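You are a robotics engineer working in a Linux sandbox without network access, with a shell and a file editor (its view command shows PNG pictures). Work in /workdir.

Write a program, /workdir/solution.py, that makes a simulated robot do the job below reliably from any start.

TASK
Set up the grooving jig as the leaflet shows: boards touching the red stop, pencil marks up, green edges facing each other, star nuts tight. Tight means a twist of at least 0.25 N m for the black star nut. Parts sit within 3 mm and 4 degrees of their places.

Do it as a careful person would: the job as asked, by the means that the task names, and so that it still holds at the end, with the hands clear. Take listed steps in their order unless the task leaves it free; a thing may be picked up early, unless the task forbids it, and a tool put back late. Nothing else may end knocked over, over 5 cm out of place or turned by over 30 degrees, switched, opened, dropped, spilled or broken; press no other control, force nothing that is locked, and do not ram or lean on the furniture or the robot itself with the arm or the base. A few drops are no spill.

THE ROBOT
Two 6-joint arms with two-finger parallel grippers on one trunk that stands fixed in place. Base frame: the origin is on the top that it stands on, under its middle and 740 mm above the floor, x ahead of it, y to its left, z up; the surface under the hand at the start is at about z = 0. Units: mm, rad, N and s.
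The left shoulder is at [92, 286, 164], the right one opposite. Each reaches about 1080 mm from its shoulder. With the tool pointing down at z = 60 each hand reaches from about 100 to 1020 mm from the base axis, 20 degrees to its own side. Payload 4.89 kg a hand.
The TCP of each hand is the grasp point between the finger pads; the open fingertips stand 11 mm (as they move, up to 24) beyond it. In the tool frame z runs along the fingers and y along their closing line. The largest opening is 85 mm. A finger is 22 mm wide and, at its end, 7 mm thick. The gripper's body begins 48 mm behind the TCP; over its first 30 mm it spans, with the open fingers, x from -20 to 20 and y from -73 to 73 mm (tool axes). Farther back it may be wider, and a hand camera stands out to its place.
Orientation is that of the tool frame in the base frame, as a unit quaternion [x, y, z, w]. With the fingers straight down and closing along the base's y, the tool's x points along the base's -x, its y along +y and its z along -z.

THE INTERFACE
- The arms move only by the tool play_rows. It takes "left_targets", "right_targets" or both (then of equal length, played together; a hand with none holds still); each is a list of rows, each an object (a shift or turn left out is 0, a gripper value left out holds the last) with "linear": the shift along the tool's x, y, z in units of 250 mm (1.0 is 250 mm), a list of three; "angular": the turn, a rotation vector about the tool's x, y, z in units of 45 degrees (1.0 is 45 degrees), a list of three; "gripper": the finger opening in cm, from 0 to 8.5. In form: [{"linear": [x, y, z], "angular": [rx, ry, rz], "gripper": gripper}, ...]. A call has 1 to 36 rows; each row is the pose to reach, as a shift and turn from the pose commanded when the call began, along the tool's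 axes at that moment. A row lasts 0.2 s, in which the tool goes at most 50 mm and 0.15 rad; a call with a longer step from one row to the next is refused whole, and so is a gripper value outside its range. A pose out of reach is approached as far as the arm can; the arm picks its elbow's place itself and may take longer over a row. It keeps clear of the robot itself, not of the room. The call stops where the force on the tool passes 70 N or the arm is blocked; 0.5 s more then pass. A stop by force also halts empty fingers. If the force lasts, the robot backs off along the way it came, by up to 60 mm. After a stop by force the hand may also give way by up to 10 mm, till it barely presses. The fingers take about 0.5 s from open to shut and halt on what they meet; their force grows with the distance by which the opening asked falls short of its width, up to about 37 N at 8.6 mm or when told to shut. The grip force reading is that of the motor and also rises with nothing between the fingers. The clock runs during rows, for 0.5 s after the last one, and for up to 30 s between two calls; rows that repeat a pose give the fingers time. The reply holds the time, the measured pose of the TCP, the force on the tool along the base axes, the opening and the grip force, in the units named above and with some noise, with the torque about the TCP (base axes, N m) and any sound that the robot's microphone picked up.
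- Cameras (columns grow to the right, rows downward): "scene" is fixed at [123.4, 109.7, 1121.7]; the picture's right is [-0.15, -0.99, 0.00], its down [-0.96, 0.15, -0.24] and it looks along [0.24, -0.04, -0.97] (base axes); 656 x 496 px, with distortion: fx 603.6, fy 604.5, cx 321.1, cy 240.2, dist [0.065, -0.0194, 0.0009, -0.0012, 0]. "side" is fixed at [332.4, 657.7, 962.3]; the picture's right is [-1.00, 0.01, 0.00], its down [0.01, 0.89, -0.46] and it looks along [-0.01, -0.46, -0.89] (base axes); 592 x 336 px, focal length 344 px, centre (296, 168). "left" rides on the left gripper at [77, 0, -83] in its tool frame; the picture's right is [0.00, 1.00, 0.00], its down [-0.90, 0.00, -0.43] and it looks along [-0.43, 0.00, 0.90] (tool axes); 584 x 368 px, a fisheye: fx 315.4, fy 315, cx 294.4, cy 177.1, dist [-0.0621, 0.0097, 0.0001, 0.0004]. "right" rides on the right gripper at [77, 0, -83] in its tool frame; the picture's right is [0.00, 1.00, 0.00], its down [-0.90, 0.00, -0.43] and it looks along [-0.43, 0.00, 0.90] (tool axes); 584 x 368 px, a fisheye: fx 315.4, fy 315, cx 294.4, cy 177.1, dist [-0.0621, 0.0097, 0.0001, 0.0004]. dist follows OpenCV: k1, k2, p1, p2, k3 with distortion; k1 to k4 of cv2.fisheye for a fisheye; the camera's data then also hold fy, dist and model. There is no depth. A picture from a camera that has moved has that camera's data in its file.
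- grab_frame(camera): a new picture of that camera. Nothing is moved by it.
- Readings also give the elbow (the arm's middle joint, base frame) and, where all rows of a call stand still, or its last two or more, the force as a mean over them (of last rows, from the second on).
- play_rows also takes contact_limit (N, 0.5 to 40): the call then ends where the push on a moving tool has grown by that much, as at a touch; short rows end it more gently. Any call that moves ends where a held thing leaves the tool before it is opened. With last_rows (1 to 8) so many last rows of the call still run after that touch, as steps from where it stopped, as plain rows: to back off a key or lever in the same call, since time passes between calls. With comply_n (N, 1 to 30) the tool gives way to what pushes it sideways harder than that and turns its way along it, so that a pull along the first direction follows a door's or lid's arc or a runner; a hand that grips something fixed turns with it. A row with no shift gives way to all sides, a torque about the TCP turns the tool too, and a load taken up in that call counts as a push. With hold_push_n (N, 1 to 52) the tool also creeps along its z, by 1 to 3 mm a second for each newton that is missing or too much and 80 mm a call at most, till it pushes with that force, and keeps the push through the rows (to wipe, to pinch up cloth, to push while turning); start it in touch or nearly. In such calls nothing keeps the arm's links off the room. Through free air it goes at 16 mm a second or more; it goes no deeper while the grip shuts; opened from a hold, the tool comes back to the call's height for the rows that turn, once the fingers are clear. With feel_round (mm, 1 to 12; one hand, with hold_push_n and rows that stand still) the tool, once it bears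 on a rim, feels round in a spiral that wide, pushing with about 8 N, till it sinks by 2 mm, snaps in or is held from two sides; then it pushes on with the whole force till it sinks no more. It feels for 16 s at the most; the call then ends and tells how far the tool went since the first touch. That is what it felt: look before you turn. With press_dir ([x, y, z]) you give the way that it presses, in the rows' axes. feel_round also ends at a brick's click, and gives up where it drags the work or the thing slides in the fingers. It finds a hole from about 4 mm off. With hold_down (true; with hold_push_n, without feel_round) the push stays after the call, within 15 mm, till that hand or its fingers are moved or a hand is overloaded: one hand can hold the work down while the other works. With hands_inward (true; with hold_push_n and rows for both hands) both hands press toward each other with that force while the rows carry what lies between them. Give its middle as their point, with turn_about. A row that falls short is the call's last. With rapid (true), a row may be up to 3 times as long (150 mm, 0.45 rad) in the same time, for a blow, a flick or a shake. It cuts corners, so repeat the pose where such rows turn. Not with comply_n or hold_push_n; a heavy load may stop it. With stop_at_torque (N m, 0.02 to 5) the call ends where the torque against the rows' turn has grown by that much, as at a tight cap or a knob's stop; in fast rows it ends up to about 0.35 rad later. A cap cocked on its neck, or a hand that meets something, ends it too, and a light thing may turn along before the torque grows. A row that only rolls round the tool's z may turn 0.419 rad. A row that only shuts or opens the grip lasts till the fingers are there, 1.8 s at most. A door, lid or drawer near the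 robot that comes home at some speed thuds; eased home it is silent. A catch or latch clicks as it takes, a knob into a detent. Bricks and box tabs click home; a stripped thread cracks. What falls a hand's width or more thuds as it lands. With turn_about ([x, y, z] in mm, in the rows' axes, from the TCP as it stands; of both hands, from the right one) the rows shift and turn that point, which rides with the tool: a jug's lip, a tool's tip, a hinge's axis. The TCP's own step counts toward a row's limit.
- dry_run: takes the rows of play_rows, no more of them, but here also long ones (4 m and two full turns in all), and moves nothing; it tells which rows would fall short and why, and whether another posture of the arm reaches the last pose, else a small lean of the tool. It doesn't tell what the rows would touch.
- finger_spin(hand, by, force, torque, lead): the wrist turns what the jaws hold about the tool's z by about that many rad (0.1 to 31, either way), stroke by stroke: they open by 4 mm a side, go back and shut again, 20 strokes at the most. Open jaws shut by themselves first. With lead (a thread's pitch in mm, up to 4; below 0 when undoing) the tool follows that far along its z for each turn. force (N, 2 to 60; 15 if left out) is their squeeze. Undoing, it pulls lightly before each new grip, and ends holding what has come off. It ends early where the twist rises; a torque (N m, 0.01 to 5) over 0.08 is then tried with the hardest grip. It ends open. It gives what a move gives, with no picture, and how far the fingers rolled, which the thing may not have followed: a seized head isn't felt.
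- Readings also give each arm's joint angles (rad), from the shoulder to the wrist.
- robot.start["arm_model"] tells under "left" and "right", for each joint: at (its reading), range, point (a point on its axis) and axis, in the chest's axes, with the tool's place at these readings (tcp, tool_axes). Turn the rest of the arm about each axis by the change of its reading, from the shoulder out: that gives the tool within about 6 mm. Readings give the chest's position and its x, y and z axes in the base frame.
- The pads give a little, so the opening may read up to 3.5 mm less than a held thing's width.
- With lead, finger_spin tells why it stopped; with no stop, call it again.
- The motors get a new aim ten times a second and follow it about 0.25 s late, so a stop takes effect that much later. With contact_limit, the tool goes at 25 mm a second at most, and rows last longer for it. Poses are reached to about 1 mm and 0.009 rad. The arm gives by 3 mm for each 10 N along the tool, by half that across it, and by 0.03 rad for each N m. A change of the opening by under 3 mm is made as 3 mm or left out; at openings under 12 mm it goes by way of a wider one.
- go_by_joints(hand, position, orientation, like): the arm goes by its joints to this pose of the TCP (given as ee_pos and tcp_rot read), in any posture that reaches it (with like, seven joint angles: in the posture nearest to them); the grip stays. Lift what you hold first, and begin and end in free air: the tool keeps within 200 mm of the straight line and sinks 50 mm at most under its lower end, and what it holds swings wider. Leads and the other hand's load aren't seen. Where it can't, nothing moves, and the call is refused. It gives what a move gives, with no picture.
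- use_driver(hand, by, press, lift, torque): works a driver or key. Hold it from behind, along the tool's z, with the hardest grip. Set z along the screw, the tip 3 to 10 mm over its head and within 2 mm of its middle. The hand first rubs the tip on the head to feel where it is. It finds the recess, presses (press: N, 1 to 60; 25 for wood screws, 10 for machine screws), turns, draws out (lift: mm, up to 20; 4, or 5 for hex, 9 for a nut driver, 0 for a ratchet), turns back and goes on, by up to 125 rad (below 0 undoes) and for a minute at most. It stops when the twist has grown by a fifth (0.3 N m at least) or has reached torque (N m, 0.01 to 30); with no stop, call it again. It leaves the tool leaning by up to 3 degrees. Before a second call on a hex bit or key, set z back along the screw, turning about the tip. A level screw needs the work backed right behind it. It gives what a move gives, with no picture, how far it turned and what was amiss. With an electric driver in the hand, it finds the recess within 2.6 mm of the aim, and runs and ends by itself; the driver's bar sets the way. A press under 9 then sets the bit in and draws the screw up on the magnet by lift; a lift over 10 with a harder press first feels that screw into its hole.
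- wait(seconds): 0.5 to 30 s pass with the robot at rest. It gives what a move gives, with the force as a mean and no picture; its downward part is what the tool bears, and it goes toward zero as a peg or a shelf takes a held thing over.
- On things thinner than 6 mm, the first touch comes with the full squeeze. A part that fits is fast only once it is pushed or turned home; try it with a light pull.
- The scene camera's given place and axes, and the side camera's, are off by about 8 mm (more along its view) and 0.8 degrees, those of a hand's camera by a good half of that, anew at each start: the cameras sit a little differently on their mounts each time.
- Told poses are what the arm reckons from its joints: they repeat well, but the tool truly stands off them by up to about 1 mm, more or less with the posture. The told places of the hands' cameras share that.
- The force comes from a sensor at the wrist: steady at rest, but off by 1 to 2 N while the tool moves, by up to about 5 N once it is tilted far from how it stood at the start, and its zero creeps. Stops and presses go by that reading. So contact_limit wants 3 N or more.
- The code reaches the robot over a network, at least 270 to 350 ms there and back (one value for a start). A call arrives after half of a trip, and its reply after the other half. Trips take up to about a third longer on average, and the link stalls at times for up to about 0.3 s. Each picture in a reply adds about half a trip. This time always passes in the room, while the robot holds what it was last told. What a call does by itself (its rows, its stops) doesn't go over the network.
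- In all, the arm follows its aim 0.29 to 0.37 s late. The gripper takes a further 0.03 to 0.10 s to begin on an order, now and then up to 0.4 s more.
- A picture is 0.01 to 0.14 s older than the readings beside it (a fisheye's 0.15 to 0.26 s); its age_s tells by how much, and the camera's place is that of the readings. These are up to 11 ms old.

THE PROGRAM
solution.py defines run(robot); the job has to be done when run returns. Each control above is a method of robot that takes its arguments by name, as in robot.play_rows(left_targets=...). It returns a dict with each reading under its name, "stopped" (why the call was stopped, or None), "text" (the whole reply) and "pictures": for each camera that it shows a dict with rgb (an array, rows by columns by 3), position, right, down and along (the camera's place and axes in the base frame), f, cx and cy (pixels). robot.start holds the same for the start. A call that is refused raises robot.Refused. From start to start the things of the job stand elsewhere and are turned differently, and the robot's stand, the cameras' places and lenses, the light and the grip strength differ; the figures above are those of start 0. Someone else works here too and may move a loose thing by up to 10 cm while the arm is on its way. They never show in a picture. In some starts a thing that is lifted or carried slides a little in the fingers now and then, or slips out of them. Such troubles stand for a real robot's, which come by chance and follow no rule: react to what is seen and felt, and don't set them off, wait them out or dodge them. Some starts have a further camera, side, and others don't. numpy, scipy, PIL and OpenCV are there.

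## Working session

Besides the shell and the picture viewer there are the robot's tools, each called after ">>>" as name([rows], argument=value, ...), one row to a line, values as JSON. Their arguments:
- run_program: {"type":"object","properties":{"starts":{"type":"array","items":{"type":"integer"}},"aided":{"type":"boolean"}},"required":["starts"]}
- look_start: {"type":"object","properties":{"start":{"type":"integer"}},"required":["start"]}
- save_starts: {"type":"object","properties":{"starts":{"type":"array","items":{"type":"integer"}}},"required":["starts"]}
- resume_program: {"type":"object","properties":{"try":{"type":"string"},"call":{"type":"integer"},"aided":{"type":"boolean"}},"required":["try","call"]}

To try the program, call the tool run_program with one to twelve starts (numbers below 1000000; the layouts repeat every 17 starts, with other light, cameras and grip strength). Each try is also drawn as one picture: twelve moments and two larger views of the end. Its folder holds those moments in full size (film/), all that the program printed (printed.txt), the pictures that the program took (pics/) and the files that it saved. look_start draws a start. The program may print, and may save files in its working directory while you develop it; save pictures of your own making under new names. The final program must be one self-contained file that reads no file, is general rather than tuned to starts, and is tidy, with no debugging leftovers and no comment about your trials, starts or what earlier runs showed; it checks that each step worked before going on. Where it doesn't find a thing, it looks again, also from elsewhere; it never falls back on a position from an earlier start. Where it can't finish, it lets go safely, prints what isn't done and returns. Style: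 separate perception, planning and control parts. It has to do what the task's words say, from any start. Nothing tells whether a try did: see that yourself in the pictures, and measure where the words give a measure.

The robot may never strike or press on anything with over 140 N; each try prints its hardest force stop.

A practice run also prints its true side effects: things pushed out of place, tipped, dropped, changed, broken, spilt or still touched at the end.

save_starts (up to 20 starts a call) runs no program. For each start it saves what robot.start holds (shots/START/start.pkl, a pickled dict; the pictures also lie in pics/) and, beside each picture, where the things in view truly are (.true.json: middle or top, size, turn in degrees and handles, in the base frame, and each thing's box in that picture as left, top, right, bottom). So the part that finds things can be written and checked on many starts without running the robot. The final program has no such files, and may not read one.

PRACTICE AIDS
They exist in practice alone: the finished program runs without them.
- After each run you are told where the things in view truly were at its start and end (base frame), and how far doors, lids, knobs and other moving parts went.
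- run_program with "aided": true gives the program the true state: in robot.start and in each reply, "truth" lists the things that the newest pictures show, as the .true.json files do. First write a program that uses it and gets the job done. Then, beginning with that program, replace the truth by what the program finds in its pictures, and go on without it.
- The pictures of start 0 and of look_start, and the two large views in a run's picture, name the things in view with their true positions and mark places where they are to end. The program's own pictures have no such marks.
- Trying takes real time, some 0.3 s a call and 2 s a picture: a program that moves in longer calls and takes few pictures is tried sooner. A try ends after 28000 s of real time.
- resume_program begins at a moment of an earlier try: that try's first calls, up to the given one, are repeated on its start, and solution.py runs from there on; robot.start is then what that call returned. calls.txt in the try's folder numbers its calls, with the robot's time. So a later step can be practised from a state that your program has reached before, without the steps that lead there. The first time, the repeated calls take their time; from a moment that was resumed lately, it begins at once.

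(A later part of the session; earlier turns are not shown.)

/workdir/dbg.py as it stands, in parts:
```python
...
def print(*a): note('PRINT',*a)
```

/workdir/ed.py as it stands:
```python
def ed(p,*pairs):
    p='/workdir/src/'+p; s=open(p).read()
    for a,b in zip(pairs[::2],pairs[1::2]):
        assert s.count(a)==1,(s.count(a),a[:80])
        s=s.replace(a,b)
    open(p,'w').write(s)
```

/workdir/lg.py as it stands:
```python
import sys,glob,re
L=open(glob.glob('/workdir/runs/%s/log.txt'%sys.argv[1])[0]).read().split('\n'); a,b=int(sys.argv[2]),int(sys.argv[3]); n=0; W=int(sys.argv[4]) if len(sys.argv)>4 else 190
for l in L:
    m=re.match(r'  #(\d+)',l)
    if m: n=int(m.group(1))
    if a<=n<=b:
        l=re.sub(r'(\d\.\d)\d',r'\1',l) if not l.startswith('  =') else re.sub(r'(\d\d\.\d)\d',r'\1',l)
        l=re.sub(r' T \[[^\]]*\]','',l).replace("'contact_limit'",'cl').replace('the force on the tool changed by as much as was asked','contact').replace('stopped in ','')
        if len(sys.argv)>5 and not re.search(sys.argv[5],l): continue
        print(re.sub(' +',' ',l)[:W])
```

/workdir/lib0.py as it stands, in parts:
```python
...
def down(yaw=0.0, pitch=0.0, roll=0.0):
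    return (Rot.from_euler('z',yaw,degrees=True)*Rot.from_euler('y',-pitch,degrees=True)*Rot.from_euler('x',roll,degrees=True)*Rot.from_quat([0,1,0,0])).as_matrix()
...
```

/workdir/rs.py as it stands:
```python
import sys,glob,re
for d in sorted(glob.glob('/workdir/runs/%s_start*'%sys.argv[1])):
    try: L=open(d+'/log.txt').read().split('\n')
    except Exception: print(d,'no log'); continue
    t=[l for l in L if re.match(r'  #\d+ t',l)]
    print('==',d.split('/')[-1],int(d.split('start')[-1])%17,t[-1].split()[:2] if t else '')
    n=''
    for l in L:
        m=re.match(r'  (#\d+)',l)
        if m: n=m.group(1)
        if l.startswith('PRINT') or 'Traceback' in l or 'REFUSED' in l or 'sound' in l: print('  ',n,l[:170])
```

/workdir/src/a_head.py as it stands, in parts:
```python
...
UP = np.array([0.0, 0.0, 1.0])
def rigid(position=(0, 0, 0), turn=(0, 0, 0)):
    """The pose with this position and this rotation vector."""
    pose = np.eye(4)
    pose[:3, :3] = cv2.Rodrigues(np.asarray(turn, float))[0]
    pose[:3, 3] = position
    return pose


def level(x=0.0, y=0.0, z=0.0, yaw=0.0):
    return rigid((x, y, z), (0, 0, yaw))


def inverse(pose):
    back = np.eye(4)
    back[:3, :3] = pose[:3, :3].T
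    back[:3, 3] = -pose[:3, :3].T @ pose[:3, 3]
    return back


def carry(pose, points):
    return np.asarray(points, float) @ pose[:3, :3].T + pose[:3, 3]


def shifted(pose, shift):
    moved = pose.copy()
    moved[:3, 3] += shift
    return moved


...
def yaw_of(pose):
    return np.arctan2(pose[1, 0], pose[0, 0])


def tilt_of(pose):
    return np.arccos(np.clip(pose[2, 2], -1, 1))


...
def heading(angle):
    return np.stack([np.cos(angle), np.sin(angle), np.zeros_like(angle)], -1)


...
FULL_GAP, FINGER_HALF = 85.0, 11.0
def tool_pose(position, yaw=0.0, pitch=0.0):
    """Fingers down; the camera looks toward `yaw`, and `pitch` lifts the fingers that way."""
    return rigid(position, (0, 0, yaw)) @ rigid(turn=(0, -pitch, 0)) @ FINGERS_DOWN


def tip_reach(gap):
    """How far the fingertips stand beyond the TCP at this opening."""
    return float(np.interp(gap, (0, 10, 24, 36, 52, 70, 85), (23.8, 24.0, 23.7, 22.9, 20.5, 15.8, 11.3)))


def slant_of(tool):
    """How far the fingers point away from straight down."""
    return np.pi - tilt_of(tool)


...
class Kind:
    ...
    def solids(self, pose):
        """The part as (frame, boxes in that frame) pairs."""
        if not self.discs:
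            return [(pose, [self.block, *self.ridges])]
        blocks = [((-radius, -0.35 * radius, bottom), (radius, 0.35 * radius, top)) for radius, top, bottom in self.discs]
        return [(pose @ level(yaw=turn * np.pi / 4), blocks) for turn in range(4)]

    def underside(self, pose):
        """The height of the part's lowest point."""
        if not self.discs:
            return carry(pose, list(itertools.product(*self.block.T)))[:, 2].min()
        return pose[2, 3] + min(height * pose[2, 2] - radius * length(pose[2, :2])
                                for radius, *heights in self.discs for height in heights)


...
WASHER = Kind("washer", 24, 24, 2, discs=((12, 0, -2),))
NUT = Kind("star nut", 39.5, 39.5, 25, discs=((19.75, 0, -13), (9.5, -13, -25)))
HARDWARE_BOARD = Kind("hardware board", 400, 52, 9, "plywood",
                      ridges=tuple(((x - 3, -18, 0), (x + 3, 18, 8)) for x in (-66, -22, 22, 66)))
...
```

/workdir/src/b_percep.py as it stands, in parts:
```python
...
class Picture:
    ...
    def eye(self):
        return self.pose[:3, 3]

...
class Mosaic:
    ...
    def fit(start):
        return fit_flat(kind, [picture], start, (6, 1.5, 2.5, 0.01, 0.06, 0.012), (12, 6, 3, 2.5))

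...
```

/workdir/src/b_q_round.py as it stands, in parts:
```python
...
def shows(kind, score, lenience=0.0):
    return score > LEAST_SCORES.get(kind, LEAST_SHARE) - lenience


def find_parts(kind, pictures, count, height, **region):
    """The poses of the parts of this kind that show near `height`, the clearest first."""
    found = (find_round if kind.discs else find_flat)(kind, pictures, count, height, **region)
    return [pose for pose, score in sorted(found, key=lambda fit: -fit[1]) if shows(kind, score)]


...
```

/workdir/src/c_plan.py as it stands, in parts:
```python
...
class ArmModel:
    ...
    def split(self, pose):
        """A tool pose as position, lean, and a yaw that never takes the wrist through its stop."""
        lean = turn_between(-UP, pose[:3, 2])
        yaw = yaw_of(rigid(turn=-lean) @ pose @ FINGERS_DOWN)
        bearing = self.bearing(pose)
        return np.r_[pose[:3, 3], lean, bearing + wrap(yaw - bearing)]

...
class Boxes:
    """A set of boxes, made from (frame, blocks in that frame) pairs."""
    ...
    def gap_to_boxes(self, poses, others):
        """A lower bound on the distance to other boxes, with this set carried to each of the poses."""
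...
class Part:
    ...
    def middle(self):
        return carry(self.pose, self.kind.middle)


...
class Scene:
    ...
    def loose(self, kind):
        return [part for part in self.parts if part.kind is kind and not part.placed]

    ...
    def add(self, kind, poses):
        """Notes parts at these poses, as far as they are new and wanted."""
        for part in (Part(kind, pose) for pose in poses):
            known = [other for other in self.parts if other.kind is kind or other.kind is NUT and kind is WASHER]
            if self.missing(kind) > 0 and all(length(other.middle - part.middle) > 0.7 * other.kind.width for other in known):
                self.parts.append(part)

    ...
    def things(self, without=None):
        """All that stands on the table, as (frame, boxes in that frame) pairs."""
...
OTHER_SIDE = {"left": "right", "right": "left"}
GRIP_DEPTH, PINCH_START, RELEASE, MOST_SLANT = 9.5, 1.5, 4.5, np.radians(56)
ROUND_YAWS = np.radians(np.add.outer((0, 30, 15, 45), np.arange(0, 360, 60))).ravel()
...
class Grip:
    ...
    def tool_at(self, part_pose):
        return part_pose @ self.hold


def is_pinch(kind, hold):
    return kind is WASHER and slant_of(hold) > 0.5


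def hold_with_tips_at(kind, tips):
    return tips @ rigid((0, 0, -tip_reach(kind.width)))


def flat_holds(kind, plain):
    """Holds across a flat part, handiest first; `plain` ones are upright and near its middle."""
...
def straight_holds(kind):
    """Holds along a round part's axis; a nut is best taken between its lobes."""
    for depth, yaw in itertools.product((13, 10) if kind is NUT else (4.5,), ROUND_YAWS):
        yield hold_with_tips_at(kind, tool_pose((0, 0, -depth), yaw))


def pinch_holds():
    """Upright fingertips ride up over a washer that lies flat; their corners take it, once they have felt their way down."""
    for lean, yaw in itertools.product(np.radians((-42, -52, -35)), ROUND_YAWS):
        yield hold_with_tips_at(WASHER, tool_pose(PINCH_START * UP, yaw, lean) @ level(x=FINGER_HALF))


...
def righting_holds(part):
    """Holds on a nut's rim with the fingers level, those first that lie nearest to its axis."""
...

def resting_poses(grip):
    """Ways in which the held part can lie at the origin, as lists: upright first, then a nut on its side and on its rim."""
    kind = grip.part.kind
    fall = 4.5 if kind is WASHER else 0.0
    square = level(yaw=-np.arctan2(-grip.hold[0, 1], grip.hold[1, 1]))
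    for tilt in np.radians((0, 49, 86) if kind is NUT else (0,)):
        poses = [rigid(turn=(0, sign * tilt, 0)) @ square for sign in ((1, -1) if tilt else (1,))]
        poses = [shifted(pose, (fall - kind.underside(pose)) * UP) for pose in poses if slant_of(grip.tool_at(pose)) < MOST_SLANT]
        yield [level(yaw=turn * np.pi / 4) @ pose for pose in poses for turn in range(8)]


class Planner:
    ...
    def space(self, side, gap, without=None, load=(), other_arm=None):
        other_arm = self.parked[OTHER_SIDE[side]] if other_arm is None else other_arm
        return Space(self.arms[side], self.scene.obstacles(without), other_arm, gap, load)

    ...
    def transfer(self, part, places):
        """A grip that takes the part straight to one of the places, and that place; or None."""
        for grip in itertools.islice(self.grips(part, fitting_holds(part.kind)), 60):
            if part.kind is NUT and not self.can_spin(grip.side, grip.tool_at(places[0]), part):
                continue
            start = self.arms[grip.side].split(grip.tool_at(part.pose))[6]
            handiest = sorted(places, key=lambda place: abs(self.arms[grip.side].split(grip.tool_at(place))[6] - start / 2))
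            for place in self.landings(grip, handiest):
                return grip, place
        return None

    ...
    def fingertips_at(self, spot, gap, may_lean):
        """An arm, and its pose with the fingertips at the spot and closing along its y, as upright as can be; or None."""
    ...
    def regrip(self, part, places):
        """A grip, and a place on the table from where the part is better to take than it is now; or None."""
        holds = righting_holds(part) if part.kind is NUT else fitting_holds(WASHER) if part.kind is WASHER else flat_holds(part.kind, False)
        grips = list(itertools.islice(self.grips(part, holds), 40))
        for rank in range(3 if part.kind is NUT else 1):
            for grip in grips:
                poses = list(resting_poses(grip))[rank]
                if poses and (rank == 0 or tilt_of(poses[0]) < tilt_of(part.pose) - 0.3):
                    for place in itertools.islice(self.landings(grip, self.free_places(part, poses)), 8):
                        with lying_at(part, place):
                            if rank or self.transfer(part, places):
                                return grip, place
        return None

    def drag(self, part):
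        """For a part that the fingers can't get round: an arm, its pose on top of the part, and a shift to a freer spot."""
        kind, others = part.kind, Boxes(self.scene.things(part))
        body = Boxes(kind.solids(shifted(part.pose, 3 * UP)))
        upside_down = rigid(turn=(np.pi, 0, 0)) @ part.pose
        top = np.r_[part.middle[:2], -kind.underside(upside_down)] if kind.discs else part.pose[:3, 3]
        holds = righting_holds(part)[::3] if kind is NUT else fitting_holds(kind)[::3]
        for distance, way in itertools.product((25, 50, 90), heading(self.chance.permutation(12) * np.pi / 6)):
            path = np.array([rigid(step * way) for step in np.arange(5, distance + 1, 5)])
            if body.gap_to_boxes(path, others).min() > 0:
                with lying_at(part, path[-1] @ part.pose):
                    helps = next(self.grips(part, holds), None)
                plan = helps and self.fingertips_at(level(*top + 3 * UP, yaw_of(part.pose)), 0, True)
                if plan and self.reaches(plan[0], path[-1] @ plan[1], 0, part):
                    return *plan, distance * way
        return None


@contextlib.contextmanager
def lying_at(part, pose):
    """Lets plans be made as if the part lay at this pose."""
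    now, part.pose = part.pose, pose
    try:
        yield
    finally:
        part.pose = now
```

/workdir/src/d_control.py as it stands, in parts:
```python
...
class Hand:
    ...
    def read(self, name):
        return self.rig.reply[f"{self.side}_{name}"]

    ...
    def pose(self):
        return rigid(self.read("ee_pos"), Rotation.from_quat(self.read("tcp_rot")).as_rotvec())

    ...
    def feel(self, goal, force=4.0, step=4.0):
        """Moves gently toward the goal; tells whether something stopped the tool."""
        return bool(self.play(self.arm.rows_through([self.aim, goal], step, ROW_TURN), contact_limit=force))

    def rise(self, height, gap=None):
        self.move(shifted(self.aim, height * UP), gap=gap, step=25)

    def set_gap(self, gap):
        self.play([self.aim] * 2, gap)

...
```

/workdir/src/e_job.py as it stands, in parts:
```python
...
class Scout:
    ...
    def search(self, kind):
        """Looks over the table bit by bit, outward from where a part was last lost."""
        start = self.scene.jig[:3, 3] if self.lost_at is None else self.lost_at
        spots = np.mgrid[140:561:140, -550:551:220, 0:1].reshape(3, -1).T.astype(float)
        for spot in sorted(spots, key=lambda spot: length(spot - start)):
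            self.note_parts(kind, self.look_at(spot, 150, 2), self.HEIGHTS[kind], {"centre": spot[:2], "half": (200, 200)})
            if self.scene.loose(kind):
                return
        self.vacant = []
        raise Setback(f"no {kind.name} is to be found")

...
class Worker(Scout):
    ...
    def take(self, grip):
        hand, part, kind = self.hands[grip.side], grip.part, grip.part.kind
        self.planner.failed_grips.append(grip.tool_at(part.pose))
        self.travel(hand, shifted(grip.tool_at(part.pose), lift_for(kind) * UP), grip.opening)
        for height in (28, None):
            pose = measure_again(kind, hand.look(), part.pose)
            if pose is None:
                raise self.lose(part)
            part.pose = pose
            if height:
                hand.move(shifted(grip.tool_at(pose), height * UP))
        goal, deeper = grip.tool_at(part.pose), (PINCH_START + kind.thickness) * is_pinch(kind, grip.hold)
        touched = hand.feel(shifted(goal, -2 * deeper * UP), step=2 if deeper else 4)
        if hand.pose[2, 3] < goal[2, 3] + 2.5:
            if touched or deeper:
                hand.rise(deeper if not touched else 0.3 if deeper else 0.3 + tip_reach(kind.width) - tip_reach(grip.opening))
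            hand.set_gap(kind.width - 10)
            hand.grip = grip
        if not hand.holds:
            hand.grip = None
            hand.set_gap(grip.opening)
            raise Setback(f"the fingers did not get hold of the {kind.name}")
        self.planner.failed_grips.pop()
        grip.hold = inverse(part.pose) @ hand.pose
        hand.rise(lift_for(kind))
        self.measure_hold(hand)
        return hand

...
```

>>> run_program(starts=[4,7,21,38], aided=true)

```text
start 4: the program ran to its end; ended at 859 s after 529 calls; force stops 0; side effects: none; picture: runs/018_start4/film.png
truly, at the start (base frame, mm): penciled maple board middle [262.0, 113.0, 8.0], turned 9.0 degrees; walnut fence strip middle [379.0, 354.0, 8.0], turned 1.0 degrees; green-edged guide rail middle [309.0, -453.0, 6.0], turned -74.0 degrees; penciled maple board middle [329.0, 218.0, 8.0], turned -4.0 degrees; walnut fence strip middle [352.0, -359.0, 8.0], turned -8.0 degrees; green-edged guide rail middle [308.0, -576.0, 6.0], turned 109.0 degrees; wide washer middle [524.0, -84.0, 18.0], turned -90.0 degrees; wide washer middle [524.0, -128.0, 18.0], turned -90.0 degrees; wide washer middle [525.0, -172.0, 18.0], turned -90.0 degrees; wide washer middle [525.0, -216.0, 18.0], turned -90.0 degrees; black star nut middle [542.0, 90.0, 13.0], turned -6.0 degrees; black star nut middle [527.0, -276.0, 22.0], turned -8.0 degrees; black star nut middle [468.0, 95.0, 13.0], turned -108.0 degrees; black star nut middle [526.0, -411.0, 13.0], turned -15.0 degrees; grooving jig leaflet middle [681.0, -100.0, 133.0], turned -90.0 degrees; hardware board middle [525.0, -150.0, 9.0], turned -90.0 degrees
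truly, at the end (base frame, mm): penciled maple board middle [262.0, 113.0, 8.0], turned 9.0 degrees; walnut fence strip middle [379.0, 354.0, 8.0], turned 1.0 degrees; green-edged guide rail middle [309.0, -453.0, 6.0], turned -74.0 degrees; penciled maple board middle [329.0, 218.0, 8.0], turned -4.0 degrees; walnut fence strip middle [352.0, -359.0, 8.0], turned -8.0 degrees; green-edged guide rail middle [308.0, -576.0, 6.0], turned 109.0 degrees; wide washer middle [524.0, -84.0, 18.0], turned -90.0 degrees; wide washer middle [524.0, -128.0, 18.0], turned -90.0 degrees; wide washer middle [521.0, -498.0, 1.0], turned 98.0 degrees; wide washer middle [525.0, -216.0, 18.0], turned -90.0 degrees; black star nut middle [542.0, 90.0, 13.0], turned -6.0 degrees; black star nut middle [527.0, -276.0, 22.0], turned -8.0 degrees; black star nut middle [468.0, 95.0, 13.0], turned -108.0 degrees; black star nut middle [526.0, -411.0, 13.0], turned -15.0 degrees; hardware board middle [525.0, -150.0, 9.0], turned -90.0 degrees; pointed walnut brace middle [387.0, 727.0, 15.0], turned 0.0 degrees

start 7: the program ran to its end; ended at 861 s after 541 calls; force stops 1, the hardest at 70 N; side effects: none; picture: runs/018_start7/film.png
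truly, at the start (base frame, mm): penciled maple board middle [370.0, 143.0, 8.0], turned 0.0 degrees; walnut fence strip middle [316.0, 362.0, 8.0], turned 158.0 degrees; green-edged guide rail middle [328.0, -415.0, 6.0], turned 86.0 degrees; penciled maple board middle [373.0, 222.0, 8.0], turned 1.0 degrees; walnut fence strip middle [333.0, -350.0, 8.0], turned 3.0 degrees; green-edged guide rail middle [452.0, -551.0, 6.0], turned 67.0 degrees; wide washer middle [520.0, -67.0, 18.0], turned -88.0 degrees; wide washer middle [522.0, -111.0, 18.0], turned -88.0 degrees; wide washer middle [524.0, -155.0, 18.0], turned -88.0 degrees; wide washer middle [525.0, -199.0, 18.0], turned -88.0 degrees; black star nut middle [532.0, 55.0, 22.0], turned -55.0 degrees; black star nut middle [457.0, 65.0, 15.0], turned -68.0 degrees; black star nut middle [457.0, -276.0, 15.0], turned 58.0 degrees; black star nut middle [450.0, -135.0, 15.0], turned -175.0 degrees; grooving jig leaflet middle [679.0, -120.0, 133.0], turned -90.0 degrees; hardware board middle [523.0, -133.0, 9.0], turned -88.0 degrees
truly, at the end (base frame, mm): penciled maple board middle [370.0, 143.0, 8.0], turned 0.0 degrees; walnut fence strip middle [316.0, 362.0, 8.0], turned 158.0 degrees; green-edged guide rail middle [328.0, -415.0, 6.0], turned 86.0 degrees; penciled maple board middle [373.0, 222.0, 8.0], turned 1.0 degrees; walnut fence strip middle [333.0, -350.0, 8.0], turned 3.0 degrees; green-edged guide rail middle [452.0, -551.0, 6.0], turned 67.0 degrees; wide washer middle [527.0, -427.0, 1.0], turned 157.0 degrees; wide washer middle [522.0, -111.0, 18.0], turned -88.0 degrees; wide washer middle [524.0, -155.0, 18.0], turned -88.0 degrees; wide washer middle [525.0, -199.0, 18.0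], turned -88.0 degrees; black star nut middle [532.0, 55.0, 22.0], turned -55.0 degrees; black star nut middle [457.0, 65.0, 15.0], turned -68.0 degrees; black star nut middle [457.0, -276.0, 15.0], turned 58.0 degrees; black star nut middle [450.0, -135.0, 15.0], turned -175.0 degrees; hardware board middle [523.0, -133.0, 9.0], turned -88.0 degrees; grooving jig leaflet middle [679.0, -120.0, 133.0], turned -90.0 degrees

start 21: the program ran to its end; ended at 859 s after 544 calls; force stops 0; side effects: none; picture: runs/018_start21/film.png
truly, at the start (base frame, mm): penciled maple board middle [262.0, 113.0, 8.0], turned 9.0 degrees; walnut fence strip middle [379.0, 354.0, 8.0], turned 1.0 degrees; green-edged guide rail middle [309.0, -453.0, 6.0], turned -74.0 degrees; penciled maple board middle [329.0, 218.0, 8.0], turned -4.0 degrees; walnut fence strip middle [352.0, -359.0, 8.0], turned -8.0 degrees; green-edged guide rail middle [308.0, -576.0, 6.0], turned 109.0 degrees; wide washer middle [524.0, -84.0, 18.0], turned -90.0 degrees; wide washer middle [524.0, -128.0, 18.0], turned -90.0 degrees; wide washer middle [525.0, -172.0, 18.0], turned -90.0 degrees; wide washer middle [525.0, -216.0, 18.0], turned -90.0 degrees; black star nut middle [542.0, 90.0, 13.0], turned -6.0 degrees; black star nut middle [527.0, -276.0, 22.0], turned -8.0 degrees; black star nut middle [468.0, 95.0, 13.0], turned -108.0 degrees; black star nut middle [526.0, -411.0, 13.0], turned -15.0 degrees; grooving jig leaflet middle [681.0, -100.0, 133.0], turned -90.0 degrees; hardware board middle [525.0, -150.0, 9.0], turned -90.0 degrees
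truly, at the end (base frame, mm): penciled maple board middle [262.0, 113.0, 8.0], turned 9.0 degrees; walnut fence strip middle [379.0, 354.0, 8.0], turned 1.0 degrees; green-edged guide rail middle [309.0, -453.0, 6.0], turned -74.0 degrees; penciled maple board middle [329.0, 218.0, 8.0], turned -4.0 degrees; walnut fence strip middle [352.0, -359.0, 8.0], turned -8.0 degrees; green-edged guide rail middle [308.0, -576.0, 6.0], turned 109.0 degrees; wide washer middle [535.0, -494.0, 1.0], turned 68.0 degrees; wide washer middle [524.0, -128.0, 18.0], turned -90.0 degrees; wide washer middle [525.0, -172.0, 18.0], turned -90.0 degrees; wide washer middle [525.0, -216.0, 18.0], turned -90.0 degrees; black star nut middle [542.0, 90.0, 13.0], turned -6.0 degrees; black star nut middle [527.0, -276.0, 22.0], turned -8.0 degrees; black star nut middle [468.0, 95.0, 13.0], turned -108.0 degrees; black star nut middle [526.0, -411.0, 13.0], turned -15.0 degrees; hardware board middle [525.0, -150.0, 9.0], turned -90.0 degrees; pointed walnut brace middle [387.0, 727.0, 15.0], turned 0.0 degrees

start 38: the program ran to its end; ended at 854 s after 531 calls; force stops 0; side effects: none; picture: runs/018_start38/film.png
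truly, at the start (base frame, mm): penciled maple board middle [262.0, 113.0, 8.0], turned 10.0 degrees; walnut fence strip middle [379.0, 354.0, 8.0], turned 1.0 degrees; green-edged guide rail middle [309.0, -453.0, 6.0], turned -74.0 degrees; penciled maple board middle [329.0, 218.0, 8.0], turned -4.0 degrees; walnut fence strip middle [352.0, -359.0, 8.0], turned -8.0 degrees; green-edged guide rail middle [308.0, -576.0, 6.0], turned 109.0 degrees; wide washer middle [524.0, -84.0, 18.0], turned -90.0 degrees; wide washer middle [525.0, -128.0, 18.0], turned -90.0 degrees; wide washer middle [525.0, -172.0, 18.0], turned -90.0 degrees; wide washer middle [525.0, -216.0, 18.0], turned -90.0 degrees; black star nut middle [542.0, 90.0, 13.0], turned -6.0 degrees; black star nut middle [527.0, -275.0, 22.0], turned -8.0 degrees; black star nut middle [468.0, 95.0, 13.0], turned -108.0 degrees; black star nut middle [526.0, -411.0, 13.0], turned -15.0 degrees; grooving jig leaflet middle [681.0, -99.0, 133.0], turned -90.0 degrees; hardware board middle [525.0, -150.0, 9.0], turned -90.0 degrees
truly, at the end (base frame, mm): penciled maple board middle [262.0, 113.0, 8.0], turned 10.0 degrees; walnut fence strip middle [379.0, 354.0, 8.0], turned 1.0 degrees; green-edged guide rail middle [309.0, -453.0, 6.0], turned -74.0 degrees; penciled maple board middle [329.0, 218.0, 8.0], turned -4.0 degrees; walnut fence strip middle [352.0, -359.0, 8.0], turned -8.0 degrees; green-edged guide rail middle [308.0, -576.0, 6.0], turned 109.0 degrees; wide washer middle [531.0, -506.0, 1.0], turned 112.0 degrees; wide washer middle [525.0, -128.0, 18.0], turned -90.0 degrees; wide washer middle [525.0, -172.0, 18.0], turned -90.0 degrees; wide washer middle [525.0, -216.0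, 18.0], turned -90.0 degrees; black star nut middle [542.0, 90.0, 13.0], turned -6.0 degrees; black star nut middle [527.0, -275.0, 22.0], turned -8.0 degrees; black star nut middle [468.0, 95.0, 13.0], turned -108.0 degrees; black star nut middle [526.0, -411.0, 13.0], turned -15.0 degrees; hardware board middle [525.0, -150.0, 9.0], turned -90.0 degrees; grooving jig leaflet middle [681.0, -99.0, 133.0], turned -90.0 degrees
```

```bash
cd /workdir && python3 rs.py 018; cat > res.py <<'E'
import numpy as np,glob,sys
R=np.array([[float(x) for x in l.split()[1:]]+[k] for k,f in enumerate(sorted(glob.glob('runs/%s_*/log.txt'%sys.argv[1]))) for l in open(f) if l.startswith('RES')])
print(len(R))
def tab(i,j,col=12):
    print('      ',*['%7g'%v for v in np.unique(R[:,j])])
    for a in np.unique(R[:,i]):
        print('%6g'%a,*['%7s'%('%d,%d/%d'%(R[m,12].sum(),R[m,13].sum(),m.sum())) for v in np.unique(R[:,j]) for m in [(R[:,i]==a)&(R[:,j]==v)]])
if __name__=='__main__':
    for j in (1,2,3): tab(0,j)
E
python3 res.py 018
```

```text
== 018_start21 4 ['#544', 't859.0']
== 018_start38 4 ['#530', 't853.6']
== 018_start4 4 ['#528', 't858.5']
== 018_start7 7 ['#540', 't859.8']
199
          -1.5    -0.5     0.3     0.7
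   -50   3,3/4   6,6/6   4,4/4   1,1/3
   -42   5,5/5   3,3/4   8,8/8   4,2/6
   -35   3,3/3   5,5/5   5,4/5   3,3/6
   -30   5,5/5   3,3/5   4,4/4   3,3/4
   -20   3,3/4   3,3/3   4,3/6   0,0/6
     0   1,0/8  0,0/16  1,0/15  0,0/10
    20   4,4/5   5,5/6   4,4/6   2,2/6
    30   2,1/2   2,2/3   5,5/5   1,1/3
    35   3,3/4   5,5/5   5,5/7   1,1/2
            14      19      21      22
   -50   5,5/6   5,5/6   2,2/2   2,2/3
   -42   7,7/7   5,4/5   6,5/7   2,2/4
   -35   2,2/4   5,5/5   2,2/3   7,6/7
   -30   5,5/5   7,7/9   3,3/3   0,0/1
   -20   1,1/1   1,1/4   6,5/9   2,2/5
     0  0,0/14  0,0/11  0,0/11  2,0/13
    20   6,6/8   2,2/2   6,6/8   1,1/5
    30   4,4/5   2,2/3   1,1/2   3,2/3
    35   5,5/5   1,1/2   6,6/9   2,2/2
            -3    -1.5       0     1.5       3
   -50   4,4/5   5,5/6   2,2/2   2,2/3   1,1/1
   -42   6,5/7   3,3/3   4,4/4   3,3/4   4,3/5
   -35   1,1/3   6,6/6   3,3/4   4,4/4   2,1/2
   -30   5,5/7   2,2/2   3,3/3   3,3/4   2,2/2
   -20   4,3/7   1,1/1   3,3/5   1,1/2   1,1/4
     0  2,0/11   0,0/5  0,0/12  0,0/10  0,0/11
    20   1,1/5   3,3/4   3,3/3   4,4/7   4,4/4
    30   2,2/2   2,2/3   1,1/1   3,3/4   2,1/3
    35   1,1/3   3,3/3   4,4/4   3,3/5   3,3/3
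```

```bash
cd /workdir && python3 - <<'E'
import sys; sys.argv=['','018']
from res import *
np.set_printoptions(precision=1,suppress=True,linewidth=200)
print('pitch off ask dx start | z0 f1 f2 dz g1 gf g2 | h1 h2 run')
print(R[(abs(R[:,0])>=30)&(R[:,1]<0.5)&(R[:,13]==0)])
m=(R[:,0]<=-30)&(R[:,1]<0)&(R[:,13]==1); print(R[m][:8]); 
print(R[(R[:,0]==0)][:10])
E
grep -n -B6 -A2 "70 N\|passed\|force on the tool pass" runs/018_start7/log.txt | sed -E 's/ T \[[^]]*\]//' | cut -c1-200 | head -20; grep -c . runs/018_start7/log.txt; grep STOP runs/018_start7/log.txt | grep -v "changed by" | cut -c1-250 | head -5
```

```text
199
pitch off ask dx start | z0 f1 f2 dz g1 gf g2 | h1 h2 run
[[-50.   -1.5  14.   -3.   30.   -0.1   1.7   9.1   2.1  10.8   0.   14.3   0.    0.    0. ]
 [ 30.   -0.5  19.   -1.5  27.    0.1   0.4   7.    2.1  15.9   0.   19.2   0.    0.    0. ]
 [ 35.    0.3  19.   -3.   30.    0.1   0.2   4.8   1.9  16.7   2.   18.9   0.    0.    0. ]
 [-42.   -0.5  22.    1.5  30.   -0.1  -0.4   3.    0.5  18.9   0.   21.9   0.    0.    0. ]
 [-30.   -0.5  19.   -3.   30.   -0.    3.    3.2   0.3  22.7  17.   18.9   0.    0.    0. ]
 [ 35.    0.3  21.   -3.   30.   -0.    0.3   2.    0.7  21.6   0.   21.3   0.    0.    0. ]
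 [ 30.   -1.5  22.    3.   27.    0.2   3.3   6.1   0.2  22.4  15.   22.4   1.    0.    2. ]
 [-35.    0.3  22.    3.   30.   -0.    1.8   2.4   0.3  21.9   0.   21.9   1.    0.    3. ]
 [-30.   -0.5  19.    1.5  30.   -0.    1.5   7.5   2.2  15.6   1.   19.6   0.    0.    3. ]
 [ 35.   -1.5  21.    1.5  27.    0.2   2.4   4.6   0.2  21.9  37.   21.9   0.    0.    3. ]]
[[-35.   -1.5  21.    0.   27.    0.1   2.3   5.6   0.2  21.9   4.   21.9   1.    1.    0. ]
 [-35.   -1.5  14.   -1.5  27.    0.1   5.6   5.2   0.5  21.9  32.   21.9   1.    1.    0. ]
 [-50.   -0.5  14.   -3.   27.    0.   -1.    2.5   0.2  21.9  40.   21.9   1.    1.    0. ]
 [-50.   -0.5  19.   -1.5  27.    0.   -0.4   2.5   0.2  21.9  20.   21.9   1.    1.    0. ]
 [-30.   -1.5  14.   -1.5  27.   -0.    2.7   5.    0.3  22.   25.   22.    1.    1.    1. ]
 [-42.   -1.5  22.    0.   30.   -0.3   1.7   6.4   0.4  22.    4.   22.    1.    1.    1. ]
 [-42.   -1.5  19.    0.   30.   -0.2   2.1   5.2   0.5  22.   18.   22.    1.    1.    1. ]
 [-42.   -1.5  14.    0.   30.   -0.5   2.6   5.9   0.6  22.   26.   22.    1.    1.    1. ]]
[[ 0.   0.3 19.  -3.  27.   0.2  0.7  5.7  2.2 19.2  2.  18.9  0.   0.   0. ]
 [ 0.  -1.5 22.  -3.  27.   0.3  3.1  6.6  0.3 21.9  3.  21.9  1.   0.   0. ]
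 [ 0.   0.7 22.  -1.5 30.  -0.2  0.3  2.   1.8 21.9  0.  21.9  0.   0.   0. ]
 [ 0.   0.3 22.   0.  27.   0.1  0.2  4.3  1.7 21.3  2.  20.8  0.   0.   0. ]
 [ 0.   0.7 14.   0.  27.   0.3  0.4  5.3  2.4 14.   0.  14.   0.   0.   0. ]
 [ 0.  -0.5 19.  -3.  30.  -0.1  1.4  1.2  2.6 19.2  0.  19.2  0.   0.   0. ]
 [ 0.   0.3 21.   0.  30.   0.2  0.6  2.3  0.4 21.9  1.  21.3  0.   0.   0. ]
 [ 0.  -0.5 14.  -1.5 30.   0.2  1.   9.4  2.4 13.5  0.  13.5  0.   0.   0. ]
 [ 0.   0.7 14.   0.  27.   0.2  0.1  5.2  2.2 13.5  0.  13.5  0.   0.   0. ]
 [ 0.   0.3 14.   3.  27.   0.3  0.7  6.5  2.2 13.5  1.  13.5  0.   0.   0. ]]
463-  #340 look right pic82 <528.60 -422.70 53.90 y-179.77 t179.89>
464-  = refit_round washer, (pic82), <532.18 -422.38 2.00 y0.00 t0.00>, ndarray, (2, 2, 0.50, 0.01, 0.01, 0.01) -> (<532.30 -422.55 2.02 y0.00 t0.03>, 1.10) 0.1s
465-  = measure_again washer, pic82, <532.18 -422.38 2.00 y0.00 t0.00> -> <532.30 -422.55 2.02 y0.00 t0.03> 0.1s
466-  #341 t567.7  r 2r  <529.30 -422.80 28.70 y-179.77 t179.89> F [-0.4 -0.3  0.3] gap 29.9 0.1 
467-  #342 t569.9  r 8r {'contact_limit': 4.0} <529.10 -423.00 23.50 y-179.77 t179.89> F [-0.1 -0.8  0.7] gap 29.9 0.0 STOP stopped in row 7 (right hand): the force on the tool changed by as much as w
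468-  #343 t571.3  r 2r  <529.10 -423.00 23.50 y-179.77 t179.89> F [-0.4 -0.9  3.1] gap 29.9 0.3 
469:  #344 t572.3  r 2r  <529.70 -423.10 26.20 y-179.77 t179.89> F [-0.5 -0.8  3. ] gap 13.9 0.2 STOP stopped in row 1 (right hand): the force on the tool passed its limit at 70 N (the readings are fr
470:      TEXT stops so far: 1, the hardest at 70 N
471-  #345 t573.9  r 3r  <529.30 -422.80 38.90 y-179.77 t179.89> F [ 0.  -0.4 -0.5] gap 13.9 0.1 
472:      TEXT stops so far: 1, the hardest at 70 N
473-  #346 look right pic83 <529.30 -422.80 38.90 y-179.77 t179.89>
474-RES 0 -1.5 14 -3.0 30 -0.2 3.1 3.0 2.7 13.9 0 13.9 0 0
475-  #347 t576.8  r 7r  <536.10 -422.30 56.20 y-179.73 t144.98> F [-1.5 -1.   0.5] gap 29.9 0.0 
476:      TEXT stops so far: 1, the hardest at 70 N
477-  #348 look right pic84 <536.10 -422.30 56.20 y-179.73 t144.98>
478-  = refit_round washer, (pic84), <532.30 -422.55 2.00 y0.00 t0.00>, ndarray, (2, 2, 0.50, 0.01, 0.01, 0.01) -> (<532.03 -423.08 1.99 y-0.00 t0.12>, 1.17) 0.1s
479-  = measure_again washer, pic84, <532.30 -422.55 2.00 y0.00 t0.00> -> <532.03 -423.08 1.99 y-0.00 t0.12> 0.1s
480-  #349 t578.8  r 2r  <534.70 -423.00 31.00 y-179.87 t144.98> F [-1.5 -1.   1. ] gap 29.9 0.0 
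481:      TEXT stops so far: 1, the hardest at 70 N
482-  #350 t580.9  r 8r {'contact_limit': 4.0} <534.70 -422.90 25.70 y-179.87 t144.98> F [-1.2 -0.9  1.7] gap 29.9 0.1 STOP stopped in row 7 (right hand): the force on the tool changed by as much as w
885
  #89 t194.5  r 3r  <541.00 -417.40 39.10 y179.74 t150.09> F [-1.4 -0.9  0.9] T [ 0.11 -0.21 -0.07] gap 19.6 0.0 STOP stopped in row 3 (right hand): the held thing left the tool; the commanded pose is now the measured one
  #142 t275.2  r 2r  <530.30 -417.80 40.00 y179.74 t160.08> F [-0.6 -0.8  0.4] T [ 0.09 -0.08 -0.05] gap 13.6 0.0 STOP stopped in row 2 (right hand): the held thing left the tool; the commanded pose is now the measured one
  #151 t290.1  r 3r  <532.80 -419.30 26.70 y-179.87 t144.72> F [ 0.6  0.2 -0.9] T [ 0.02  0.   -0.02] gap 21.9 3.2 STOP stopped in row 1 (right hand): the held thing left the tool; the commanded pose is now the measured one
  #177 t328.2  r 2r  <549.20 -419.70 24.70 y-179.75 t129.95> F [-2.4 -0.9  1.6] T [ 0.08 -0.2  -0.1 ] gap 21.9 8.7 STOP stopped in row 2 (right hand): the held thing left the tool; the commanded pose is now the measured one
  #178 t329.4  r 3r  <549.30 -419.70 36.20 y-179.75 t130.10> F [-1.8 -1.3  0.6] T [ 0.1  -0.17 -0.15] gap 19.2 0.1 STOP stopped in row 3 (right hand): the held thing left the tool; the commanded pose is now the measured one
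```

```bash
cd /workdir
cat t_plan2.py | head -60
```

```text
import sys
from t_plan import *
st=pickle.load(open('shots/0/start.pkl','rb'))
NF=pickle.load(open('nutfits.pkl','rb'))
def f(p): return '(%d,%d y%d t%d)'%(*p[:2,3],np.degrees(yaw_of(p)),np.degrees(tilt_of(p)))
for s in eval(sys.argv[1]):
    sc=scene_of(s); T=[t for t in truth(s) if t['centre'][1]<680]
    for p in sc.parts:
        t=min(T,key=lambda t:length(np.array(t['centre'][:2])-p.pose[:2,3])+50*(p.kind is HARDWARE_BOARD))
        if p.kind is NUT and t['tilt']:
            R=level(yaw=np.radians(t['yaw']))@rigid(turn=(0,np.radians(t['tilt']),0)); p.pose=shifted(R,t['centre']-carry(R,(0,0,-12.5)))
            p.pose=shifted(p.pose,max(0,-NUT.underside(p.pose))*UP)
    for p in sc.parts:
        if p.kind is HARDWARE_BOARD: p.pose[2,3]=9
        if p.kind is WASHER: p.pose[2,3]=19
        if p.kind is NUT:
            for s_,t,pose,_ in NF:
                if s_%17==s and length(carry(pose,(0,0,-12.5))-carry(p.pose,(0,0,-12.5)))<8 and t['tilt']: p.pose=pose
    pl=Planner(sc,{k:ArmModel(st['arm_model'][k],st['chest position']) for k in('left','right')}); out=[]; t0=time.time()
    for slot in sc.slots:
        k=slot.kind
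        rel=shifted(slot.pose,{BOARD:(-8.5,6.5*np.sign(slot.pose[1,3]),0),STRIP:(0,0,11.5),WASHER:(0,0,5)}.get(k,(0,0,0)))
        places=[sc.jig@rel@level(yaw=t) for t in slot.turns]; o=''
        if not sc.loose(k): out.append('none'); continue
        for n in range(5):
            p=pl.handiest(sc.loose(k),places); plan=pl.transfer(p,places)
            if plan:
                sl=np.degrees(slant_of(plan[0].tool_at(p.pose)))
                o+=plan[0].side[0]+('/%d'%sl if sl>1 else '')+('' if plan[0].opening-k.width>15 else '.%d'%(plan[0].opening-k.width)); pl.working=plan[0].side; break
            plan=pl.regrip(p,places)
            if not plan: o+='FAIL'+f(p.pose)+str(p.pose[:3,2]); pickle.dump((sc,p),open('/tmp/fail_%d_%d.pkl'%(s,p.pose[1,3]),'wb')); break
            g=plan[0]; o+='[%s%s s%d>%s s%d]'%(g.side[0],f(p.pose),np.degrees(slant_of(g.tool_at(p.pose))),f(plan[1]),np.degrees(slant_of(g.tool_at(plan[1])))); p.pose=plan[1]
        sc.occupy(slot,p); p.pose=sc.jig@(level(*rel[:2,3],16) if k is BOARD else slot.pose)
        if slot is sc.slots[1]:
            for _ in range(1):
              for sl_,start,travel,gap in pl.squaring_pushes(.8):
                ok=pl.fingertips_at(sc.jig@start,gap,True)
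                if ok and slant_of(ok[1])>.01: o+='push%d'%np.degrees(slant_of(ok[1]))
                if not ok: o+='NOPUSH'
                sc.note_push(sl_,start)
        out.append(o)
    print(s,'%.0fs'%(time.time()-t0),' '.join(out),flush=True)
```

```bash
cd /workdir && grep -h STOCK runs/017_start4/log.txt | head -2 | sed 's/.*board(/board(/' | cut -c1-400; grep -n "find_round washer" runs/017_start4/log.txt | head -1 | cut -c1-900;  python3 lg.py 017_start4 60 92 200 '^>|PRINT|STOCK' | cut -c1-150
```

```text
board(524 -149 9 y-90 t0) r nut(527 -276 32 y-8 t0) r nut(527 -411 20 y-16 t3) r nut(469 96 22 y-110 t1) r nut(542 90 22 y-5 t1) asher(524 -216 21 y-178 t3) asher(523 -83 20 y-89 t2)
board(525 -150 9 y-90 t0) r nut(524 -410 25 y167 t26) r nut(468 95 23 y72 t1) r nut(542 90 22 y113 t4) r nut(528 -277 30 y-128 t2) asher(525 -172 17 y149 t1)
57:  = find_round washer, (pic0, pic1, pic2, pic3, pic4, pic5, pic6, pic7, pic8, pic9), 10, 19 -> ((<523.63 -215.56 20.66 y-178.09 t3.42>, 0.75), (<523.49 -171.65 20.22 y138.02 t1.88>, 0.62), (<523.17 -83.49 20.00 y-88.91 t2.45>, 0.69), (<524.04 -127.49 19.68 y-77.24 t2.02>, 0.63), (<14.56 25.78 23.17 y-58.45 t53.18>, 0.55), (<529.36 -419.20 14.33 y-66.36 t25.85>, 0.64), (<544.48 96.87 18.61 y35.72 t23.69>, 0.58)) 3.1s
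> see_on_stud slot:washer[63. 71.]
> examine washer<523.6 -215.5 20.6 y-178.0 t3.4>
> take Grip(right washer<525.2 -215.8 20.1 y-10.0 t0.0> hold<0.0 0.0 19.2 y180.0 t180.0> o42)
> slip_over_studs right, <62.5 -71.3 7.0 y-90.0 t0.0>
> line_up right, <62.5 -71.3 7.0 y-90.0 t0.0>, 35.0, 0.4
> see_on_stud slot:washer[ 63. -71.]
> search washer
```

```bash
cd /workdir && python3 - <<'E'
from ed import ed
import re
s=open('src/c_plan.py').read()
a=s.index('def pinch_holds():'); b=s.index('def resting_poses(grip):')
s=s[:a]+'''def level_diameters(part):
    """The yaws at which level fingers close along a diameter of a round part."""
    axis = part.pose[:3, 2]
    if abs(axis[2]) > (0.97 if part.kind is NUT else 0.995):
        return yaw_of(part.pose) + ROUND_YAWS[:12 if part.kind is NUT else None]
    return np.arctan2(axis[1], axis[0]) + np.array([0, np.pi])


def rim_holds(part):
    """Holds on a round part's rim with the fingers level, those first that lie nearest to its axis."""
    seats = ((0, 6.5), (4, 5), (-4, 5), (7, 3), (-7, 3)) if part.kind is NUT else ((0, 4), (5, 3), (-5, 3), (8.5, 3), (-8.5, 3))
    pitches = np.radians((0, 12, -12, 24, -24, 35, -35, 45, -45, 55, -55))
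    holds = []
    for yaw, pitch, (aside, beyond) in itertools.product(level_diameters(part), pitches, seats):
        tips = tool_pose(part.middle, yaw, pitch) @ rigid((aside, 0, beyond))
        holds.append(hold_with_tips_at(part.kind, inverse(part.pose) @ tips))
    return sorted(holds, key=lambda hold: round(slant_of(hold) / 0.1))


def pinch_holds(part):
    """Upright fingertips ride up over a washer that lies flat; their corners take it, once they have felt their way down."""
    leans = np.radians((-40, -30, -50, 30, -22, 22))
    for aside, lean, yaw in itertools.product((0, 2, -2), leans, level_diameters(part)):
        corner = tool_pose(part.middle + PINCH_START * UP + aside * heading(yaw), yaw, lean)
        yield hold_with_tips_at(WASHER, inverse(part.pose) @ corner @ level(x=-np.sign(lean) * FINGER_HALF))


def fitting_holds(part):
    """The holds in which a part can be fitted to the jig."""
    if not part.kind.discs:
        return list(flat_holds(part.kind, True))
    if part.kind is NUT:
        return list(straight_holds(NUT))
    return [*straight_holds(WASHER), *(rim_holds(part) if tilt_of(part.pose) > 0.1 else ()), *pinch_holds(part)]


def moving_holds(part):
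    """The holds in which a part can be laid elsewhere."""
    return rim_holds(part) if part.kind is NUT else fitting_holds(part) if part.kind is WASHER else list(flat_holds(part.kind, False))


'''+s[b:]
a=s.index('    def drag(self, part):'); b=s.index('@contextlib.contextmanager')
s=s[:a]+'''    def slides(self, part):
        """Yields straight shifts, short ones first, that bring the part to where the fingers get round it."""
        others, body = Boxes(self.scene.things(part)), Boxes(part.kind.solids(shifted(part.pose, 3 * UP)))
        least = min(body.gap_to_boxes(np.eye(4)[None], others)[0], 1) - 1
        lanes = [yaw_of(pose) for pose in (self.scene.jig, *(board.pose for board in self.scene.loose(HARDWARE_BOARD)))]
        ways = np.r_[np.add.outer(lanes, np.arange(4) * np.pi / 2).ravel(), np.arange(12) * np.pi / 6]
        for distance, way in itertools.product((25, 50, 90, 150, 230), heading(self.chance.permutation(ways))):
            path = np.array([rigid(step * way) for step in np.arange(5, distance + 1, 5)])
            end = path[-1] @ part.pose
            if body.gap_to_boxes(path, others).min() > least and abs(end[1, 3]) < max(abs(part.pose[1, 3]), 560):
                with lying_at(part, end):
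                    helps = next(self.grips(part, moving_holds(part)[:150:2]), None)
                if helps:
                    yield distance * way

    def drag(self, part):
        """For a part that the fingers can't get round: an arm, its pose on top of the part, and a shift to a freer spot."""
        upside_down = rigid(turn=(np.pi, 0, 0)) @ part.pose
        top = np.r_[part.middle[:2], -part.kind.underside(upside_down)] if part.kind.discs else part.pose[:3, 3]
        for shift in itertools.islice(self.slides(part), 8):
            along = level(*top + 3 * UP, np.arctan2(shift[1], shift[0]))
            for aside, turn in itertools.product((0, 5, -5), (0, np.pi / 2)):
                plan = self.fingertips_at(along @ level(y=aside, yaw=turn), 0, True)
                if plan and self.space(plan[0], 0, part).along([plan[1], shifted(plan[1], shift)]) > 1:
                    return *plan, shift
        return None


'''+s[b:]
open('src/c_plan.py','w').write(s)
ed('c_plan.py',
'''    return kind is WASHER and slant_of(hold) > 0.5
''','''    return kind is WASHER and carry(inverse(hold), kind.middle)[2] > tip_reach(kind.width)
''',
'GRIP_DEPTH, PINCH_START, RELEASE, MOST_SLANT = 9.5, 1.5,','GRIP_DEPTH, PINCH_START, RELEASE, MOST_SLANT = 9.5, 2.5,',
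'fitting_holds(part.kind)), 60)','fitting_holds(part)), 60)',
'''        holds = righting_holds(part) if part.kind is NUT else fitting_holds(WASHER) if part.kind is WASHER else flat_holds(part.kind, False)
        grips = list(itertools.islice(self.grips(part, holds), 40))
''','''        grips = list(itertools.islice(self.grips(part, moving_holds(part)), 40))
''')
ed('e_job.py',
'''        goal, deeper = grip.tool_at(part.pose), (PINCH_START + kind.thickness) * is_pinch(kind, grip.hold)
        touched = hand.feel(shifted(goal, -2 * deeper * UP), step=2 if deeper else 4)
        if hand.pose[2, 3] < goal[2, 3] + 2.5:
            if touched or deeper:
                hand.rise(deeper if not touched else 0.3 if deeper else 0.3 + tip_reach(kind.width) - tip_reach(grip.opening))
            hand.set_gap(kind.width - 10)
            hand.grip = grip
''','''        goal, pinch = grip.tool_at(part.pose), is_pinch(kind, grip.hold)
        touched = hand.feel(shifted(goal, -7 * pinch * UP), step=2 if pinch else 4)
        if hand.pose[2, 3] < goal[2, 3] + 2.5:
            if touched:
                hand.rise(-1.2 if pinch else 0.3 + tip_reach(kind.width) - tip_reach(grip.opening))
            hand.set_gap(kind.width - (6.5 if pinch else 10))
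            hand.grip = grip
''',
'''        start = self.scene.jig[:3, 3] if self.lost_at is None else self.lost_at
''','''        trays = self.scene.loose(HARDWARE_BOARD) if kind.discs else []
        start = self.lost_at if self.lost_at is not None else trays[0].middle if trays else self.scene.jig[:3, 3]
''')
ed('b_q_round.py','''if shows(kind, score)]
''','''
            if shows(kind, score, 0.1 * (kind is WASHER and tilt_of(pose) < 0.1))]
''','key=lambda fit: -fit[1]) \n','key=lambda fit: -fit[1])\n')
E
./build.sh; cat t_plan.py | head -30; grep -n "righting_holds" src/*
```

```text
import pickle,time,numpy as np,solution as S
from solution import *
from truth import truth
np.set_printoptions(precision=1,suppress=True,linewidth=200)
KIND={'maple':BOARD,'strip':STRIP,'rail':RAIL,'wide washer':WASHER,'star nut':NUT,'hardware':HARDWARE_BOARD}
def scene_of(s):
    T=[t for t in truth(s) if t['centre'][1]<680]; sc=Scene()
    for t in T:
        k=[v for n,v in KIND.items() if n in t['name']]
        if k: sc.parts.append(Part(k[0],level(*t['centre'][:2],t['centre'][2]+k[0].thickness/2,np.radians(t['yaw']+(90 if k[0] is RAIL else 0)))))
        if 'leaflet' in t['name']: sc.leaflet=level(t['centre'][0]-96.5,t['centre'][1],0,np.radians(t['yaw']+90))
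    hb=sc.loose(HARDWARE_BOARD)[0].pose[:3,3]
    JX={0:(330,80),1:(330,-120),2:(330,-20),3:(330,80),4:(330,-120),5:(330,-120),6:(330,-120),7:(330,-120),8:(280,-70),9:(230,-20),10:(330,-20),11:(330,80),12:(330,80),13:(330,80),14:(280,130),15:(280,-70),16:(330,-20)}
    sc.jig=level(*JX[s],18,np.pi/2); return sc
if __name__=='__main__':
  st=pickle.load(open('shots/0/start.pkl','rb'))
  arms=[ArmModel(st['arm_model'][k],st['chest position']) for k in('left','right')]
  park=[tool_pose((300,720,400),0.8),tool_pose((300,-720,400),-0.8)]
  for s in range(17):
    sc=scene_of(s); out=[]
    for p in sc.parts:
        k=p.kind
        if k not in(BOARD,STRIP,RAIL): continue
        best=None
        for off in (0,15,-15,30,-30,45,-45,60,-60,75,-75):
            for a in (0,1):
                sp=Space(arms[a],sc.obstacles(p),arms[1-a].balls(park[1-a][None])[0],k.width+8)
                for f in (0,np.pi):
                    G=p.pose@tool_pose((off,0,tip_reach(k.width)-9),f)
                    c=sp.clearance([G,shifted(G,(0,0,80))]).min()
```

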